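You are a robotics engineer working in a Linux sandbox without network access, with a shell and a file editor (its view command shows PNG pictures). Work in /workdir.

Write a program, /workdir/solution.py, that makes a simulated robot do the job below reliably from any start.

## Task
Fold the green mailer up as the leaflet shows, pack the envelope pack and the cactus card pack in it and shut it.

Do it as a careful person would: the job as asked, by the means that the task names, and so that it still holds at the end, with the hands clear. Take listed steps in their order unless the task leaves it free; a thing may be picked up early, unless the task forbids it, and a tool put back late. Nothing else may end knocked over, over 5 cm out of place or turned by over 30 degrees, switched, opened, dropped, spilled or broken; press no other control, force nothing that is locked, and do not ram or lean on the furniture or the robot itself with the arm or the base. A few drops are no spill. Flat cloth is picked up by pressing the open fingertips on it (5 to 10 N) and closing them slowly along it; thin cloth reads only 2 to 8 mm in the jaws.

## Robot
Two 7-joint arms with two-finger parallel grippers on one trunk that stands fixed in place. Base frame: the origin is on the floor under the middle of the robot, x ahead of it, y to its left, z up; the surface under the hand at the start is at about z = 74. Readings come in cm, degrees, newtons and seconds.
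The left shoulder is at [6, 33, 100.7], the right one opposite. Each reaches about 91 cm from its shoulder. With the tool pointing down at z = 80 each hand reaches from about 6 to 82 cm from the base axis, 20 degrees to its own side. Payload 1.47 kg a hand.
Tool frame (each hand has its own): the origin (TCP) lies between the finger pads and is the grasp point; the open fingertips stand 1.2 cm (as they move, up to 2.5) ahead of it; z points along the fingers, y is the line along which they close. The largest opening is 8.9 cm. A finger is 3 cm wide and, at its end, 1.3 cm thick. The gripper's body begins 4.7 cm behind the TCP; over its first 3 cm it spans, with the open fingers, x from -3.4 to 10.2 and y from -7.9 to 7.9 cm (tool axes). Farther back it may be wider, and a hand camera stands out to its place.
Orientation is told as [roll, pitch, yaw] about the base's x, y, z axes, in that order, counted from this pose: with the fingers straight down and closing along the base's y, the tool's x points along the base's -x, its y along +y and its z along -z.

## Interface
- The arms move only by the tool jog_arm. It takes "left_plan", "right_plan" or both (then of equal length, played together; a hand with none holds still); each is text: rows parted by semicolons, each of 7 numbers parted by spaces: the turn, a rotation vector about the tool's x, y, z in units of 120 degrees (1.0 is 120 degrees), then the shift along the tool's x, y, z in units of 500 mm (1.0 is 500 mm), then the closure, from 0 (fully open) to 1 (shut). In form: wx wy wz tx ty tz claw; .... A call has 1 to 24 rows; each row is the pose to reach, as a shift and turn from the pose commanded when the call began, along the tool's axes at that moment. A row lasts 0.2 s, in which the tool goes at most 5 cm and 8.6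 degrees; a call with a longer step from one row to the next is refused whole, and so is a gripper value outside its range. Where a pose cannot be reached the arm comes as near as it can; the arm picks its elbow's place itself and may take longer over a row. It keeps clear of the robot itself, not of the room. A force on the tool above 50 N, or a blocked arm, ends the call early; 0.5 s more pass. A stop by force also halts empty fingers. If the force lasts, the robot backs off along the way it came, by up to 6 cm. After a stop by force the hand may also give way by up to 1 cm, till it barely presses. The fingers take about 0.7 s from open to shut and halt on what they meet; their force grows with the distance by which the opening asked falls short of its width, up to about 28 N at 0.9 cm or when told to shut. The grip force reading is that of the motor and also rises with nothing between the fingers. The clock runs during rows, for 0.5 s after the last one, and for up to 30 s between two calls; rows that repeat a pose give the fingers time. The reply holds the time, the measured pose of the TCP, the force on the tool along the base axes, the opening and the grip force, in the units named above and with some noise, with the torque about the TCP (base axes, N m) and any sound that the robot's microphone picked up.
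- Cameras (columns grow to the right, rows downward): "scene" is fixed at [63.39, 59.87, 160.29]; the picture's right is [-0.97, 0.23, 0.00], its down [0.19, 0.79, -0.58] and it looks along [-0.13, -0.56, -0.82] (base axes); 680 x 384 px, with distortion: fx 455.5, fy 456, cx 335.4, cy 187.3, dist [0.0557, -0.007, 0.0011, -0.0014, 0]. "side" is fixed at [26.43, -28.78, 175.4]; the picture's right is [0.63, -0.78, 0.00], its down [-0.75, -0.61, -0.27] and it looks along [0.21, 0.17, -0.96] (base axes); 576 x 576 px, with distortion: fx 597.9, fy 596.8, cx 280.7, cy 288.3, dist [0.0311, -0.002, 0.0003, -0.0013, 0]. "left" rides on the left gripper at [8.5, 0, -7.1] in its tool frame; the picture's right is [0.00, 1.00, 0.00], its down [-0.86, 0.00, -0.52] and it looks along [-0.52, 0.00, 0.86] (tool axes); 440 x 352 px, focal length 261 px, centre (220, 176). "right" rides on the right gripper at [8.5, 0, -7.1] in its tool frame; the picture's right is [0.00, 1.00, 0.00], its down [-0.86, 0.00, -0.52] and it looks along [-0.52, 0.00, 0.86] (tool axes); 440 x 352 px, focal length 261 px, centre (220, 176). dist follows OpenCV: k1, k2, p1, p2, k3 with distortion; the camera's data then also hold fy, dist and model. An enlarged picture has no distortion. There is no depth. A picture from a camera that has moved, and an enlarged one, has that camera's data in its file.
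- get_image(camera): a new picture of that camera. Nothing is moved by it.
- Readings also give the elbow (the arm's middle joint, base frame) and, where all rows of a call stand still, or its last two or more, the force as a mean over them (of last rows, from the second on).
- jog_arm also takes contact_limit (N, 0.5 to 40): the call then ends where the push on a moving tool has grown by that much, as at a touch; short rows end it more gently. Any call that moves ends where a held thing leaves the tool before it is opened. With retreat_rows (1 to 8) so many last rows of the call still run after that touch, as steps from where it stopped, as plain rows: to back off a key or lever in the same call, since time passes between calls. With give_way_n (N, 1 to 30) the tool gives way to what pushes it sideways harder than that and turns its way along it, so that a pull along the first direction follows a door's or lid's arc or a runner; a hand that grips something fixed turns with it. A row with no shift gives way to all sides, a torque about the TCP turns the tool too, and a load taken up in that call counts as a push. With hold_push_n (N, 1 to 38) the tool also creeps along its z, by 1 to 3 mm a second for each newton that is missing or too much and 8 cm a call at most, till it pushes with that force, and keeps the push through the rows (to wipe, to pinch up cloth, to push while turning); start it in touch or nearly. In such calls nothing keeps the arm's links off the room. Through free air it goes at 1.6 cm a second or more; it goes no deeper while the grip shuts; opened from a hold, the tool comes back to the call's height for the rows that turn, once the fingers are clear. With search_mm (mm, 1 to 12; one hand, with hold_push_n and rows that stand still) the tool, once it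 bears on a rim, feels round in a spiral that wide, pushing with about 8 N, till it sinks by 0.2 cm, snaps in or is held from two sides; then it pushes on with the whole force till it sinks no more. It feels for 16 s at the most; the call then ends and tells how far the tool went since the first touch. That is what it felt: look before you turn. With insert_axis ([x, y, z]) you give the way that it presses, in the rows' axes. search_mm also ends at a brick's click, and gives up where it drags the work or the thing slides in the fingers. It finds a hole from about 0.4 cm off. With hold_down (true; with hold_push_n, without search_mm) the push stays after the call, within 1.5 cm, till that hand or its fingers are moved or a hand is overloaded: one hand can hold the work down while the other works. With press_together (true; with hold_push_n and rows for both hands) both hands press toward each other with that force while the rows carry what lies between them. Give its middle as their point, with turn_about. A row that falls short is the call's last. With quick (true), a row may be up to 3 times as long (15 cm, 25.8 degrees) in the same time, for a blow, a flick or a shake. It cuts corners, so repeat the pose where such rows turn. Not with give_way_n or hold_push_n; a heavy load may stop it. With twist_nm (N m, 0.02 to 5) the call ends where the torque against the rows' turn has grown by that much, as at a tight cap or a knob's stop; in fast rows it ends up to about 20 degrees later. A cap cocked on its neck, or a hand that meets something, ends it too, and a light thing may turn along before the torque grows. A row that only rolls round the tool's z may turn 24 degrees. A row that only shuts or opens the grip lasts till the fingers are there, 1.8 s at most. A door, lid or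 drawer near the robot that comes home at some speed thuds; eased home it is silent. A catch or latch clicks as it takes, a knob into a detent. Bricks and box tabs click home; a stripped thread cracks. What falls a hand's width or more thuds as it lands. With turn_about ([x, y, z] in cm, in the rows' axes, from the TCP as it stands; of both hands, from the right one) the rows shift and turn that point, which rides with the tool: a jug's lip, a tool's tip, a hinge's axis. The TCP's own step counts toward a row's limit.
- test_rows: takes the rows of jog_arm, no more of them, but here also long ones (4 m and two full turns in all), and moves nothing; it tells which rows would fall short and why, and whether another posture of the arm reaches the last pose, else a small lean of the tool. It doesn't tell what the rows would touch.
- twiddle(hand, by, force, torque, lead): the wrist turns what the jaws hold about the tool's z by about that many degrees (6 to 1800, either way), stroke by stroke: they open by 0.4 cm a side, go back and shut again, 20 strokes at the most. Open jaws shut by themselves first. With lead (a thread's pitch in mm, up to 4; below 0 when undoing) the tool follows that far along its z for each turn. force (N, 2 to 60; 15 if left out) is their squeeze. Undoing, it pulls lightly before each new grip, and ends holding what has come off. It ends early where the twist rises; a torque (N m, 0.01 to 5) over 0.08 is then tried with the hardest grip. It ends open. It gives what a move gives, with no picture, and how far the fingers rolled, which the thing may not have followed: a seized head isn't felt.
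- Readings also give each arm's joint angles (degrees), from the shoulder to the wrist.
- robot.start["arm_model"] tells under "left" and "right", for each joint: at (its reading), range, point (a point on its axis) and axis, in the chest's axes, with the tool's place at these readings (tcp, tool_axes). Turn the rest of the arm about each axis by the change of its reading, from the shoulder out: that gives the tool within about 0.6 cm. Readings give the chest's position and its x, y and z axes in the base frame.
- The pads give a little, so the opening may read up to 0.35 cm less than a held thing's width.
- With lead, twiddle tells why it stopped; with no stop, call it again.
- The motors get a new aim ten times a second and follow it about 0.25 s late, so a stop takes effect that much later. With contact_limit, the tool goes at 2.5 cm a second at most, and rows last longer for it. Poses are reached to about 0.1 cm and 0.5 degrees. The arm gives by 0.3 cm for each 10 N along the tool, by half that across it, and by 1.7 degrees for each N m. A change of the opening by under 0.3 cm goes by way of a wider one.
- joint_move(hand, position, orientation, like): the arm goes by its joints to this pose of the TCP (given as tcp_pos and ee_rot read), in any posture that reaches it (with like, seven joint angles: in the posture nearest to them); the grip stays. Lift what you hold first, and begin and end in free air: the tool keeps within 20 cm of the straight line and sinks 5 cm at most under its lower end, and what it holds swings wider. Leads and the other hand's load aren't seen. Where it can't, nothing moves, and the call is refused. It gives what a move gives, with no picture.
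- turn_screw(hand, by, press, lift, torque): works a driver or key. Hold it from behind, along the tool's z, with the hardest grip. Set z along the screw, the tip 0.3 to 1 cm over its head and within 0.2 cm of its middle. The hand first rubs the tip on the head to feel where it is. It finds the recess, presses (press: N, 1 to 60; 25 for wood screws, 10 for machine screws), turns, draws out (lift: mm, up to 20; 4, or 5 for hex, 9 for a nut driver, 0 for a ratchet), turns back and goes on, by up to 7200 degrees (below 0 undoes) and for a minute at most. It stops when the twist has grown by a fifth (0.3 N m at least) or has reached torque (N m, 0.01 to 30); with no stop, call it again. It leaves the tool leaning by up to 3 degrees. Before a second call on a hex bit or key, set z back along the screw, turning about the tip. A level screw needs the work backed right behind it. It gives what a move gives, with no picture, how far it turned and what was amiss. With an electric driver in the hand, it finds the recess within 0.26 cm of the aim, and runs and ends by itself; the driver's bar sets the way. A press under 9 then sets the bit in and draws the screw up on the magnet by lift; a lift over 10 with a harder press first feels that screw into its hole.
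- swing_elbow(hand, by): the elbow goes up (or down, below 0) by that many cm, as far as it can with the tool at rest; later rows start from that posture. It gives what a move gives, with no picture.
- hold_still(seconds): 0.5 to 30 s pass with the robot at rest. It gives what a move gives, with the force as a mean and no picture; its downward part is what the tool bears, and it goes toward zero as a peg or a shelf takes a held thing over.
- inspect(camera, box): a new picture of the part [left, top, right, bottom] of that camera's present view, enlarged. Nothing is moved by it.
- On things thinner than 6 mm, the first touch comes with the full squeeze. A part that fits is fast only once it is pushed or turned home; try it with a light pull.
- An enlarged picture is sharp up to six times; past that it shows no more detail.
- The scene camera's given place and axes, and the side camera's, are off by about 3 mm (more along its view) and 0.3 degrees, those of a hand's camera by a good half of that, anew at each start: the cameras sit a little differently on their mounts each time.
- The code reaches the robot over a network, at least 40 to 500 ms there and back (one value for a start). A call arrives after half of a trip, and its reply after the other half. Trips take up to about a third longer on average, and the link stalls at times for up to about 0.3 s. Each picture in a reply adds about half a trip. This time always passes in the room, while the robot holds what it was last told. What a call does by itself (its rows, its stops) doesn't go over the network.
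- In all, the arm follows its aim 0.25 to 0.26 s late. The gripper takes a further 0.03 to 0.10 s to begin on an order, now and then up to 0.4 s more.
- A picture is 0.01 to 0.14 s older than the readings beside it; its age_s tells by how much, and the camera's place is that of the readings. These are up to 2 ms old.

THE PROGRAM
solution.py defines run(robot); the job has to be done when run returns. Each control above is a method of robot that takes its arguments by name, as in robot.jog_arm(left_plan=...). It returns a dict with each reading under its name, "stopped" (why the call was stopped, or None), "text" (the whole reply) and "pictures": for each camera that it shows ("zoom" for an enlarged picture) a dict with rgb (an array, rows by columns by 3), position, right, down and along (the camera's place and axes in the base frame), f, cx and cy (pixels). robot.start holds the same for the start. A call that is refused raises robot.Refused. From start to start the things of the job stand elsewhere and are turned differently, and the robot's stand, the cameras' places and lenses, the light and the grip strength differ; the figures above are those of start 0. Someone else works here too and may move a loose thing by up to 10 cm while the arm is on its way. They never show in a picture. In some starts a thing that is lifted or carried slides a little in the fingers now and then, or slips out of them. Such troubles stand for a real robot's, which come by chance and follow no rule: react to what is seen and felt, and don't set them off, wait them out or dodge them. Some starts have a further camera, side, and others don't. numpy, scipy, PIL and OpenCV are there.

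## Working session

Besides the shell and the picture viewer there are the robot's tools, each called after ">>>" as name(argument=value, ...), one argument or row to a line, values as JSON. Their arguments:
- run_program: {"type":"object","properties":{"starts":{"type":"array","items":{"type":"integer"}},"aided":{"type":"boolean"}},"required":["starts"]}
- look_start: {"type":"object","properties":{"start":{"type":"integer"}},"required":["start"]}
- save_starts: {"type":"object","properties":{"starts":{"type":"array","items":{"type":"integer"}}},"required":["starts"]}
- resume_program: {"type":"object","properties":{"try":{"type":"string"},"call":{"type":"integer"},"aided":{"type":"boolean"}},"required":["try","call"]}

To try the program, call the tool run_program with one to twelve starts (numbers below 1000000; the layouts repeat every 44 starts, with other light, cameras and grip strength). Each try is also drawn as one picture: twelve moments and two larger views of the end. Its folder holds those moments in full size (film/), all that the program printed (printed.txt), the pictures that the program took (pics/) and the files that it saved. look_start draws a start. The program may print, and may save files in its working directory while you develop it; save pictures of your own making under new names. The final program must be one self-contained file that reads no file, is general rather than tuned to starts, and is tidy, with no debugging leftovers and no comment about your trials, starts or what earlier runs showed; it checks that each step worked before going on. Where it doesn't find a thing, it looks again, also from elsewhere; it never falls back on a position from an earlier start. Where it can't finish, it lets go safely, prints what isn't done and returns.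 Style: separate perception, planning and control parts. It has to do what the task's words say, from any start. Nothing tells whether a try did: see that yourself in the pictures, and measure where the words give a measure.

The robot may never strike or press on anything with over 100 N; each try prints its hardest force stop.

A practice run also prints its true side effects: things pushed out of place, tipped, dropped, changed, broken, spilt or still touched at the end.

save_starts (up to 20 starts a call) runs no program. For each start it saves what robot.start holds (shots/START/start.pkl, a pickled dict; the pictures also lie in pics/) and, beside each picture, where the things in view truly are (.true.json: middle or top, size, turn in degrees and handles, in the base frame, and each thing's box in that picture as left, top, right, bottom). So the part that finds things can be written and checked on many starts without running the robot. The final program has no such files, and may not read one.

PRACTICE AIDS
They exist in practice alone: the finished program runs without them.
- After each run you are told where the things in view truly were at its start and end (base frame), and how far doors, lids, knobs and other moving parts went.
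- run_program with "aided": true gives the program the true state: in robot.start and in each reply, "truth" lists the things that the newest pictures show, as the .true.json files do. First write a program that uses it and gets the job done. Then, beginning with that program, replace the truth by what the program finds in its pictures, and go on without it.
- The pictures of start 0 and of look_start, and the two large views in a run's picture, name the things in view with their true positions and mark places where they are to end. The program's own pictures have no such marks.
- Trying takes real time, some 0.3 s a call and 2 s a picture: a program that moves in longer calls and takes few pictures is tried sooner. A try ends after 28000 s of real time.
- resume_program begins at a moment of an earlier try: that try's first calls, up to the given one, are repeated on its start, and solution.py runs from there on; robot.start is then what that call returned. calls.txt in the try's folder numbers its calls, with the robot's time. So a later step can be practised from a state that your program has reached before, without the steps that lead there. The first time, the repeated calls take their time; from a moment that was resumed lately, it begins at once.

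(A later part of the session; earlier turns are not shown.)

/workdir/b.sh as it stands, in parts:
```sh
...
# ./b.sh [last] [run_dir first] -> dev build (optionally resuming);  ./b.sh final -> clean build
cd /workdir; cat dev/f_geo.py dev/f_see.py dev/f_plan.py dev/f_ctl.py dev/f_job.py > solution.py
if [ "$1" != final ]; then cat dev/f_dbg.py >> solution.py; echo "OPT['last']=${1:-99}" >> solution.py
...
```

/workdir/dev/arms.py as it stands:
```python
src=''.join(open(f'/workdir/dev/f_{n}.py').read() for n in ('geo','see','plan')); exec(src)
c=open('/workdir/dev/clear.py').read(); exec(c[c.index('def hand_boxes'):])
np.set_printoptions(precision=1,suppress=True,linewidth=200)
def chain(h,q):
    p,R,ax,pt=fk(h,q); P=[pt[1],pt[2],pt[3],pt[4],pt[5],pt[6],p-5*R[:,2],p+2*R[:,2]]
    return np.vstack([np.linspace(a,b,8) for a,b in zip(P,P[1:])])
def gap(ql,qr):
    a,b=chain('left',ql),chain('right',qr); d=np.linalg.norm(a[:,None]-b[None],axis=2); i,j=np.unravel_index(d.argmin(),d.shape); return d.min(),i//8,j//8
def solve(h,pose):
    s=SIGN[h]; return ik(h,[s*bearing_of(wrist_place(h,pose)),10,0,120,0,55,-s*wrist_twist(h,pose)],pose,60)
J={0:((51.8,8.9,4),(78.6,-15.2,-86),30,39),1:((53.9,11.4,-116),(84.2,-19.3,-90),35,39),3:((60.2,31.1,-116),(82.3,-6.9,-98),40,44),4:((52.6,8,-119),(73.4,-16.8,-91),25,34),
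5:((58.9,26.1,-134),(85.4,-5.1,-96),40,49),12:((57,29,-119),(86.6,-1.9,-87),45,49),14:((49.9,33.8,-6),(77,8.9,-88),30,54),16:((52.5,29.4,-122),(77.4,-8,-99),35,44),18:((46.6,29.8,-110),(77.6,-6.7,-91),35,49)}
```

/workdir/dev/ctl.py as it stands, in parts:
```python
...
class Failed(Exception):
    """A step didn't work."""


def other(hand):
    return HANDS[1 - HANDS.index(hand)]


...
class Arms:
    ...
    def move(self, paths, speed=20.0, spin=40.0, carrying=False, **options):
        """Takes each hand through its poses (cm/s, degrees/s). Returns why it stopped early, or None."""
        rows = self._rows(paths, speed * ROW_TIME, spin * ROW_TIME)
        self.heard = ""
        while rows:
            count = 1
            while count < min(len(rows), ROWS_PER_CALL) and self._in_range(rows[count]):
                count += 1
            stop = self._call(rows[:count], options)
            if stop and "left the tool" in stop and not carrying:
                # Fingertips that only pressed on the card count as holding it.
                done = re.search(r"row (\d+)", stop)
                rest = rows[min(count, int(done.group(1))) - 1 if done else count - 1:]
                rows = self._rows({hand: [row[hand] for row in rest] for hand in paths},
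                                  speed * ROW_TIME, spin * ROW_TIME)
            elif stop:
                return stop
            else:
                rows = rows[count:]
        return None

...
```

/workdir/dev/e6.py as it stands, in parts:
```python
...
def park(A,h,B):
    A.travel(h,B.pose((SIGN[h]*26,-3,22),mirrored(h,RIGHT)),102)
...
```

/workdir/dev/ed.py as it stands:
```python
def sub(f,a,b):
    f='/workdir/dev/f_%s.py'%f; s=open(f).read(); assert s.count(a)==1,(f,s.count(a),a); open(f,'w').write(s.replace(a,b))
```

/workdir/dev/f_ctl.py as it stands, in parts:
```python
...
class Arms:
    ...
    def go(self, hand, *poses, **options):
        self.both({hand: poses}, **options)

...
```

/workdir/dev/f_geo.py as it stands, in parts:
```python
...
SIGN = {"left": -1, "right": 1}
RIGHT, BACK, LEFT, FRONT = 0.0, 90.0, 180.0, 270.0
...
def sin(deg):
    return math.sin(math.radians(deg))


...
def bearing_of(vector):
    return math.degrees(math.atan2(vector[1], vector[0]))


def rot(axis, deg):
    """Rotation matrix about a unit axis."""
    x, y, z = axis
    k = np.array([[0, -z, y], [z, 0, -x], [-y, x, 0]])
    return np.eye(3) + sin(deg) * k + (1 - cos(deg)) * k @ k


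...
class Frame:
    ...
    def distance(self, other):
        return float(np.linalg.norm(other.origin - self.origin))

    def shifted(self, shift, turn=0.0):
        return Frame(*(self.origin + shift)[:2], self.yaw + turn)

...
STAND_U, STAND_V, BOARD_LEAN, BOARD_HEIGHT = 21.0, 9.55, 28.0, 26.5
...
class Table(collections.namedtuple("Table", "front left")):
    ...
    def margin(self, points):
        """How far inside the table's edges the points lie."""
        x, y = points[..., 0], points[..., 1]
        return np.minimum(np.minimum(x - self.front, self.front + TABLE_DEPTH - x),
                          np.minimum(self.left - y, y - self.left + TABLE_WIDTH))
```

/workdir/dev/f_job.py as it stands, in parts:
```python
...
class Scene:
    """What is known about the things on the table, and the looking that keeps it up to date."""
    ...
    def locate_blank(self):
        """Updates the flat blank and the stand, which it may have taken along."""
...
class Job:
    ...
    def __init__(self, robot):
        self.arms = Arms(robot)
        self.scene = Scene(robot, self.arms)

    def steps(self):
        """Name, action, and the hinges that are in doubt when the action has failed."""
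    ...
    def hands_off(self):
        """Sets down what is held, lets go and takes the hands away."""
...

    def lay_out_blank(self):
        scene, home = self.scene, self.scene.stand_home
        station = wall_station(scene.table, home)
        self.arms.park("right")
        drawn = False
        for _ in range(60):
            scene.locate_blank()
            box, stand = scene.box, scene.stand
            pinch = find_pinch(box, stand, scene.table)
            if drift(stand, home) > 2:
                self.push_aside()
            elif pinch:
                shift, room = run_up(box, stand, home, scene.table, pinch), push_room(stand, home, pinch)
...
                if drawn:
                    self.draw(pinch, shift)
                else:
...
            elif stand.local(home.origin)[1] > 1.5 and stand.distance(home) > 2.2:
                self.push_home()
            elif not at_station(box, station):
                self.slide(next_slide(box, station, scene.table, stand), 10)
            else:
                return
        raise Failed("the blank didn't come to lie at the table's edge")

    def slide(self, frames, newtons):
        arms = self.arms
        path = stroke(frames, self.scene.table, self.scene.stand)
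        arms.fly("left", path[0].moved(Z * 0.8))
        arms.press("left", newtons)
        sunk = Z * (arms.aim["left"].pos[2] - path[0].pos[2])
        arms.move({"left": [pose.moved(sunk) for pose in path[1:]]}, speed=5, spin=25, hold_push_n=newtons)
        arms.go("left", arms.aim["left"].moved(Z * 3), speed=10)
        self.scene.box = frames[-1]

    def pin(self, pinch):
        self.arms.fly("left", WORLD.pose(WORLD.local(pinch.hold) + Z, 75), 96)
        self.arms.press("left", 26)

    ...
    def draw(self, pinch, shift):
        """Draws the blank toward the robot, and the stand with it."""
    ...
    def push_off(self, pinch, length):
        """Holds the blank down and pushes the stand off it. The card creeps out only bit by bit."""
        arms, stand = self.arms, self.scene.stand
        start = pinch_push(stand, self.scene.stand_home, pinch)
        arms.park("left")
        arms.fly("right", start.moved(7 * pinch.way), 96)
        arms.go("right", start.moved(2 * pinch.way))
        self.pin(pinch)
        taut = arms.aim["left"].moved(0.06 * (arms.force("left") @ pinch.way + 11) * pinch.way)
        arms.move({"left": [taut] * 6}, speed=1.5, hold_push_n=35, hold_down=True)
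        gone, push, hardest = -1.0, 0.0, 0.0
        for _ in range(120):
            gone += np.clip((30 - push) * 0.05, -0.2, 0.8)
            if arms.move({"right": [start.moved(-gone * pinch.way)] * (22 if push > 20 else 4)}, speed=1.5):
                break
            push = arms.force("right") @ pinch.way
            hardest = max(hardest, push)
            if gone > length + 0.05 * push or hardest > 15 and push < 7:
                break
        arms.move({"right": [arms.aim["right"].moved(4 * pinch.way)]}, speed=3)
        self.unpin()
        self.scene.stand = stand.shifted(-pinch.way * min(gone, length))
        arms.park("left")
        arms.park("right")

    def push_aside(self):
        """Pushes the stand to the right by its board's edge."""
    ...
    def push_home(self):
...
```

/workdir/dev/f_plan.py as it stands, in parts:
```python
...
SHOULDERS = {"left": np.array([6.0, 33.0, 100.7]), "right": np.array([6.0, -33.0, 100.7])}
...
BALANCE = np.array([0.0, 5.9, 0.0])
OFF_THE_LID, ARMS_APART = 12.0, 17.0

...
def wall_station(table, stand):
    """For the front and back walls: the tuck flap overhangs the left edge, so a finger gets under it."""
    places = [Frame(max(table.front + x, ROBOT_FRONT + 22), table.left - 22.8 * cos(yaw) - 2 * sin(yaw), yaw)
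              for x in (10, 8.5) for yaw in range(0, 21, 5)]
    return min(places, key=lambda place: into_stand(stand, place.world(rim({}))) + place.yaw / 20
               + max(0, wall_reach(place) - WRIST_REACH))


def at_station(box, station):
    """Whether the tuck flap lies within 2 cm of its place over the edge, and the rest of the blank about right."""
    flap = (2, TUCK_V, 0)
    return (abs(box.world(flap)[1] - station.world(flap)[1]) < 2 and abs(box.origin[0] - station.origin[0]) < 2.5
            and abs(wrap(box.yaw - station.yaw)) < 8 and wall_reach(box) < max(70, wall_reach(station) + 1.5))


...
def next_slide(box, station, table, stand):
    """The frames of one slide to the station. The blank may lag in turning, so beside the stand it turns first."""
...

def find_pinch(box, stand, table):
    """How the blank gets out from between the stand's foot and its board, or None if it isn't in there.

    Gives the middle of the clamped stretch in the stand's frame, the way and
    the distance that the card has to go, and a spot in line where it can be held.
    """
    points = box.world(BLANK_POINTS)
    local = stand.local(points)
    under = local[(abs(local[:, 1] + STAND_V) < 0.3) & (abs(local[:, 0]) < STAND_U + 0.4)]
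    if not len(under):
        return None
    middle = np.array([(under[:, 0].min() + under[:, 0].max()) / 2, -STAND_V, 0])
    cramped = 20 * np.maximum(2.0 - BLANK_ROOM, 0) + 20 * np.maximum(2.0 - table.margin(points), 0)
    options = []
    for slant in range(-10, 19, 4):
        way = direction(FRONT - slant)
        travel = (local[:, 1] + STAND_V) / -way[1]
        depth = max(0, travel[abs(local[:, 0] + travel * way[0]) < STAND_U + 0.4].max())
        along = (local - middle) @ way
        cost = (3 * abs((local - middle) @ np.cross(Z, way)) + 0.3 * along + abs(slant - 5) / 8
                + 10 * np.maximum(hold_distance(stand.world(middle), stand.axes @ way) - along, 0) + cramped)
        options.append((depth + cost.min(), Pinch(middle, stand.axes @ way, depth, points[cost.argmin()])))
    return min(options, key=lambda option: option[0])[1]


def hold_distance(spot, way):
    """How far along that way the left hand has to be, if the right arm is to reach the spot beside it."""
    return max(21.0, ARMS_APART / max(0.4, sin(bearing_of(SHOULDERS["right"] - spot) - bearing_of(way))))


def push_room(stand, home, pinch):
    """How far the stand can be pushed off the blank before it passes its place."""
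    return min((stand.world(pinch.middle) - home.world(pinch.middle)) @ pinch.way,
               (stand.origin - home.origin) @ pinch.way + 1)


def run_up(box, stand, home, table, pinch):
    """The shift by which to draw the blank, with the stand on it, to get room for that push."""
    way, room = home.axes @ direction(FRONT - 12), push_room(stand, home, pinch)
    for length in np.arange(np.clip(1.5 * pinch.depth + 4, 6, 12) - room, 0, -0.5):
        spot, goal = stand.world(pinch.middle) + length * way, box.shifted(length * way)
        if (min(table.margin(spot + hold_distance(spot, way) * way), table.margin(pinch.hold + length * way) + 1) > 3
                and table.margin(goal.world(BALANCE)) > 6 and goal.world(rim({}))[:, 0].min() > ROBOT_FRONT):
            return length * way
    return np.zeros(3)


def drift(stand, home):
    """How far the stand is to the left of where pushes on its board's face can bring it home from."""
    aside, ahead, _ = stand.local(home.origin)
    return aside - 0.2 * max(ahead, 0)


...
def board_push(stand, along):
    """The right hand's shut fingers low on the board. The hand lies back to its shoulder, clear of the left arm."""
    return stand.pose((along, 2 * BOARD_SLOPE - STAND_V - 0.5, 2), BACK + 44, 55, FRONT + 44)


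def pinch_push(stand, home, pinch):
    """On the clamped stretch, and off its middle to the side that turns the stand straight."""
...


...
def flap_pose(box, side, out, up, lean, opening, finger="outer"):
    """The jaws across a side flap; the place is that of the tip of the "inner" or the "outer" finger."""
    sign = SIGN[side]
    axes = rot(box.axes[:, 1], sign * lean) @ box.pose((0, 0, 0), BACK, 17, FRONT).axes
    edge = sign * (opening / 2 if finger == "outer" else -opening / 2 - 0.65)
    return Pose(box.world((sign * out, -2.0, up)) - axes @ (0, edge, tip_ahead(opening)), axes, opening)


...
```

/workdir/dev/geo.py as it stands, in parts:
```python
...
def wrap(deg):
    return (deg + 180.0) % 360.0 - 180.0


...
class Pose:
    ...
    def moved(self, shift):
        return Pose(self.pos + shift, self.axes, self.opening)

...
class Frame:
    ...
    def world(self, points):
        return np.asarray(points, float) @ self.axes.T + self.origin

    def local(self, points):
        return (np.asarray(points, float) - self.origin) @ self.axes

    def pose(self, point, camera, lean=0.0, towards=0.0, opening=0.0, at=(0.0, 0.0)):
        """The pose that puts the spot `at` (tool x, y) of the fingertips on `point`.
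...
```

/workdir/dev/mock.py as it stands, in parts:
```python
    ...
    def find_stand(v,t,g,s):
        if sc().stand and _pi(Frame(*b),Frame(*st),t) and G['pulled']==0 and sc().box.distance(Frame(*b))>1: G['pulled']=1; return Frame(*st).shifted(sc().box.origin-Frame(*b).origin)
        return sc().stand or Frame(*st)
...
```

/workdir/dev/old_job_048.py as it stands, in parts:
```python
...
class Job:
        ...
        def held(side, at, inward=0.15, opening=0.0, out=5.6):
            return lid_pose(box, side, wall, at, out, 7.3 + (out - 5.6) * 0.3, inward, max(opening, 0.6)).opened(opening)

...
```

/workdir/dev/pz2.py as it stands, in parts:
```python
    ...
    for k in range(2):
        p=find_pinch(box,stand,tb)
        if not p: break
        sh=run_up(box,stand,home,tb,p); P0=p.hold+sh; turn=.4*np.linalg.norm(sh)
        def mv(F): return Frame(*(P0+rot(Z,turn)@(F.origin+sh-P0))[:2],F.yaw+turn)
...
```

```bash
cd /workdir; python3 - <<'E'
exec(open('/workdir/dev/ed.py').read())
sub('plan','''    """The jaws across a side flap; the place is that of the tip of the "inner" or the "outer" finger."""
    sign = SIGN[side]
    axes = rot(box.axes[:, 1], sign * lean) @ box.pose((0, 0, 0), BACK, 17, FRONT).axes
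''','''    """The jaws at a side flap; the place is that of the tip of the "inner" or the "outer" finger.

    The hand leans forward to keep its camera off the lid; more so on the right, where the box may swing toward it.
    """
    sign = SIGN[side]
    axes = rot(box.axes[:, 1], sign * lean) @ box.pose((0, 0, 0), BACK, 24 if side == "right" else 17, FRONT).axes
''')
sub('plan','(sign * out, -2.0, up)','(sign * out, -1.9, up)')
sub('plan','''def find_pinch(box, stand, table):''','''def find_pinch(box, stand, table, apart):''')
sub('plan','''    the distance that the card has to go, and a spot in line where it can be held.
''','''    the distance that the card has to go, and a spot in line where it can be held
    with the arms that far apart.
''')
sub('plan','''hold_distance(stand.world(middle), stand.axes @ way) - along''','''hold_distance(stand, middle, stand.axes @ way, apart) - along''')
sub('plan','''def hold_distance(spot, way):
    """How far along that way the left hand has to be, if the right arm is to reach the spot beside it."""
    return max(21.0, ARMS_APART / max(0.4, sin(bearing_of(SHOULDERS["right"] - spot) - bearing_of(way))))
''','''def hold_distance(stand, spot, way, apart):
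    """How far along that way the left hand has to be, if the right arm is to reach that spot of the board."""
    bearings = bearing_of(SHOULDERS["right"] - stand.world(spot)), stand.yaw + FRONT + PUSH_SLANT - 4
    return max(21.0, apart / max(0.4, min(sin(bearing - bearing_of(way)) for bearing in bearings)))
''')
sub('plan','''def run_up(box, stand, home, table, pinch):''','''def run_up(box, stand, home, table, pinch, apart):''')
sub('plan','''        spot, goal = stand.world(pinch.middle) + length * way, box.shifted(length * way)
        if (min(table.margin(spot + hold_distance(spot, way) * way), table.margin(pinch.hold + length * way) + 1) > 3
''','''        goal, drawn = box.shifted(length * way), stand.shifted(length * way)
        hold = drawn.world(pinch.middle) + hold_distance(drawn, pinch.middle, way, apart) * way
        if (min(table.margin(hold), table.margin(pinch.hold + length * way) + 1) > 3
''')
sub('plan','BACK + 44, 55, FRONT + 44)','BACK + PUSH_SLANT, 55, FRONT + PUSH_SLANT)')
sub('plan','OFF_THE_LID, ARMS_APART = 12.0, 17.0','OFF_THE_LID, PUSH_SLANT = 12.0, 44.0')
sub('plan','''    return board_push(stand, max(pinch.middle[0] - 1.5 - np.clip(0.2 * wrap(stand.yaw - home.yaw), -3, 3), 0.1 - STAND_U))
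''','''    along = pinch.middle[0] - min(1.5, 0.35 * (pinch.middle[0] + STAND_U)) - np.clip(0.2 * wrap(stand.yaw - home.yaw), -3, 3)
    return board_push(stand, max(along, 0.1 - STAND_U))
''')
s=open('dev/f_job.py').read(); a=s.index('    def lay_out_blank(self):'); b=s.index('    def slide(self')
s=s[:a]+'''    def lay_out_blank(self):
        scene, home = self.scene, self.scene.stand_home
        station = wall_station(scene.table, home)
        self.arms.park("right")
        drawn = False
        for _ in range(60):
            scene.locate_blank()
            box, stand = scene.box, scene.stand
            pinch = find_pinch(box, stand, scene.table, self.apart)
            if drift(stand, home) > 2:
                self.push_aside()
            elif pinch:
                shift, room = run_up(box, stand, home, scene.table, pinch, self.apart), push_room(stand, home, pinch)
                drawn = not drawn and room < min(pinch.depth + 1.5, 3.5) and np.linalg.norm(shift) > 1.2
                if drawn:
                    self.draw(pinch, shift)
                else:
                    self.push_off(pinch, np.clip(room, 2.5, 4))
            elif stand.local(home.origin)[1] > 1.5 and stand.distance(home) > 2.2:
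                self.push_home()
            elif not at_station(box, station):
                self.slide(next_slide(box, station, scene.table, stand), 10)
            else:
                return
        raise Failed("the blank didn't come to lie at the table's edge")

'''+s[b:]
open('dev/f_job.py','w').write(s)
sub('job','''        self.scene = Scene(robot, self.arms)
''','''        self.scene = Scene(robot, self.arms)
        self.apart = 17.0
''')
sub('job','''        arms.go("right", start.moved(2 * pinch.way))
        self.pin(pinch)
''','''        arms.go("right", start.moved(2 * pinch.way))
        arms.go("right", start.moved(1.1 * pinch.way), speed=3)
        try:
            self.pin(pinch)
        except OutOfReach:
            # The robot keeps its arms further apart than that in this posture.
            self.apart += 1.5
            return self.hands_off()
''')
sub('job','gone, push, hardest = -1.0, 0.0, 0.0','gone, push, hardest = -0.8, 0.0, 0.0')
sub('ctl','''    """A step didn't work."""
''','''    """A step didn't work."""


class OutOfReach(Failed):
    """An arm fell short of a pose."""
''')
sub('ctl','''        if stop:
            raise Failed(f"the {' or '.join(paths)} arm was stopped: {stop}")
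''','''        if stop:
            raise (OutOfReach if stop == "out of reach" else Failed)(f"the {' or '.join(paths)} arm was stopped: {stop}")
''')
E
sed -i 's/find_pinch(box,stand,tb)/find_pinch(box,stand,tb,17)/g; s/run_up(box,stand,home,tb,p)/run_up(box,stand,home,tb,p,17)/; s/, .elb.,fk.*$/)/' dev/pz2.py; sed -i 's/18:((46.6/13:((59.1,25.2,-87),(84.3,-5.4,-90),40,49),11:((59.4,13.9,-117),(91,-12.7,-91),45,39),18:((46.6/' dev/arms.py; sed -i 's/_pi(Frame(\*b),Frame(\*st),t)/_pi(Frame(*b),Frame(*st),t,17)/' dev/mock.py; python3 dev/pz2.py
```

```text
0 drag 7.2 drift 2.6 room 7.2 slant 18 depth 2.2 mid 0.3 hold [-11.1   3.3] m 3 dist 28 reach 34 48..54 e43 gap 21.1 5 2
1 drag 3.5 drift 1.3 room 3.4 slant 10 depth 6.0 mid 4.4 hold [11.9 -3.9] m 7 dist 30 reach 47 54..57 e54 gap 16.8 5 3
1 drag 6.9 drift 4.1 room 6.6 slant 10 depth 3.6 mid 3.8 hold [11.1 -3.1] m 2 dist 31 reach 42 53..59 e50 gap 17.4 5 2
3 drag 11.5 drift 4.0 room 10.9 slant 10 depth 7.7 mid 1.6 hold [12.3 -1.9] m 2 dist 24 reach 37 59..64 e42 gap 18.4 5 4
3 drag 5.4 drift 6.4 room 4.9 slant 6 depth 0.7 mid 0.1 hold [11.9  3.3] m 5 dist 25 reach 40 63..67 e47 gap 19.3 5 4
4 drag 12.0 drift 4.4 room 11.9 slant 14 depth 17.1 mid 8.8 hold [11.2 -8.1] m 3 dist 25 reach 36 39..45 e35 gap 16.8 5 4
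4 drag 3.7 drift 5.5 room 5.0 slant 10 depth 10.0 mid 6.8 hold [11.6 -8.5] m 2 dist 32 reach 35 45..50 e40 gap 18.1 5 3
5 drag 11.5 drift 4.1 room 11.1 slant 6 depth 6.5 mid 6.6 hold [11.5  3.7] m 3 dist 24 reach 39 59..64 e44 gap 16.9 5 4
12 drag 4.5 drift 1.4 room 4.5 slant 14 depth 7.4 mid 4.5 hold [11.1  1.3] m 3 dist 24 reach 44 63..66 e48 gap 17.8 5 4
12 drag 2.2 drift 1.9 room 2.1 slant 10 depth 4.4 mid 3.8 hold [12.3  1.7] m 2 dist 27 reach 44 65..67 e50 gap 17.4 5 3
14 drag 6.6 drift 2.3 room 6.6 slant 10 depth 4.4 mid 1.4 hold [-11.1  -2.7] m 2 dist 28 reach 26 63..67 e36 gap 22.9 5 4
14 drag 1.6 drift 3.1 room 1.3 slant 6 depth 0.0 mid 0.2 hold [-11.1  -3.9] m 2 dist 33 reach 26 67..68 e41 gap 25.0 5 4
16 drag 10.8 drift 3.8 room 10.2 slant 6 depth 4.9 mid 2.5 hold [12.3  1.7] m 2 dist 24 reach 33 55..60 e39 gap 18.0 5 4
13 drag 8.5 drift 2.8 room 8.6 slant 10 depth 6.7 mid 0.9 hold [10.8 -8.9] m 2 dist 24 reach 40 59..65 e43 gap 14.2 5 4
13 drag 2.4 drift 4.0 room 1.6 slant 2 depth 0.6 mid 0.7 hold [10.8 -8.5] m 3 dist 29 reach 41 64..65 e49 gap 16.4 5 2
11 drag 0.0 drift 0.0 room 0.0 slant 10 depth 6.1 mid 6.7 hold [10.8 -8.1] m 2 dist 35 reach 48 64..64 e61 gap 20.9 5 3
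11 drag 0.0 drift 0.0 room 0.0 slant 10 depth 6.1 mid 6.7 hold [10.8 -8.1] m 2 dist 35 reach 48 64..64 e61 gap 20.9 5 3
18 drag 6.9 drift 2.3 room 6.8 slant 6 depth 2.9 mid 0.3 hold [12.7  2.5] m 3 dist 24 reach 35 54..59 e40 gap 18.1 5 4
```

```bash
cd /workdir && cat b.sh && wc -l dev/f_*.py && ls runs | tail -5
```

```text
#!/bin/bash
# ./b.sh [last] [run_dir first] -> dev build (optionally resuming);  ./b.sh final -> clean build
cd /workdir; cat dev/f_geo.py dev/f_see.py dev/f_plan.py dev/f_ctl.py dev/f_job.py > solution.py
if [ "$1" != final ]; then cat dev/f_dbg.py >> solution.py; echo "OPT['last']=${1:-99}" >> solution.py
 if [ -n "$2" ]; then echo "OPT['first']=$3; OPT['state']=$(cat runs/$2/state$3.txt)" >> solution.py; grep -o "'call': [0-9]*" runs/$2/state$3.txt; fi
 [ -f dev/extra.py ] && cat dev/extra.py >> solution.py
fi
python3 -c "exec(open('solution.py').read())"; python3 -m pyflakes solution.py 2>/dev/null | head; wc -l solution.py
  198 dev/f_ctl.py
  113 dev/f_dbg.py
  185 dev/f_geo.py
  596 dev/f_job.py
  459 dev/f_plan.py
  210 dev/f_see.py
 1761 total
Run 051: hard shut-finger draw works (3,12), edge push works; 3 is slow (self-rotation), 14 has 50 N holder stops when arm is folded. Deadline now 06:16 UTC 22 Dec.
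Run 052: hard press + slide on the BASE panel gives 50 N spikes (any dir, servo or not); back wall / outer wall are fine.
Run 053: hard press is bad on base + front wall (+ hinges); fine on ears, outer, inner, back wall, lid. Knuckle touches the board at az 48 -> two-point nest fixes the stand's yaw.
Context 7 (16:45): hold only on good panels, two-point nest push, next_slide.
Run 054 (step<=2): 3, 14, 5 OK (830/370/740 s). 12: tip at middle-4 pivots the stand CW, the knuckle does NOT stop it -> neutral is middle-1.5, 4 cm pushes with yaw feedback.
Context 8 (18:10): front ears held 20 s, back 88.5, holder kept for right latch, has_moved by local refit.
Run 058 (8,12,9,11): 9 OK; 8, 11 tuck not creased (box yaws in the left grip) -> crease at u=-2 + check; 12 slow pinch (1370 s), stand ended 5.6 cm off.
058_start9
059_start13
059_start15
059_start17
059_start19
```

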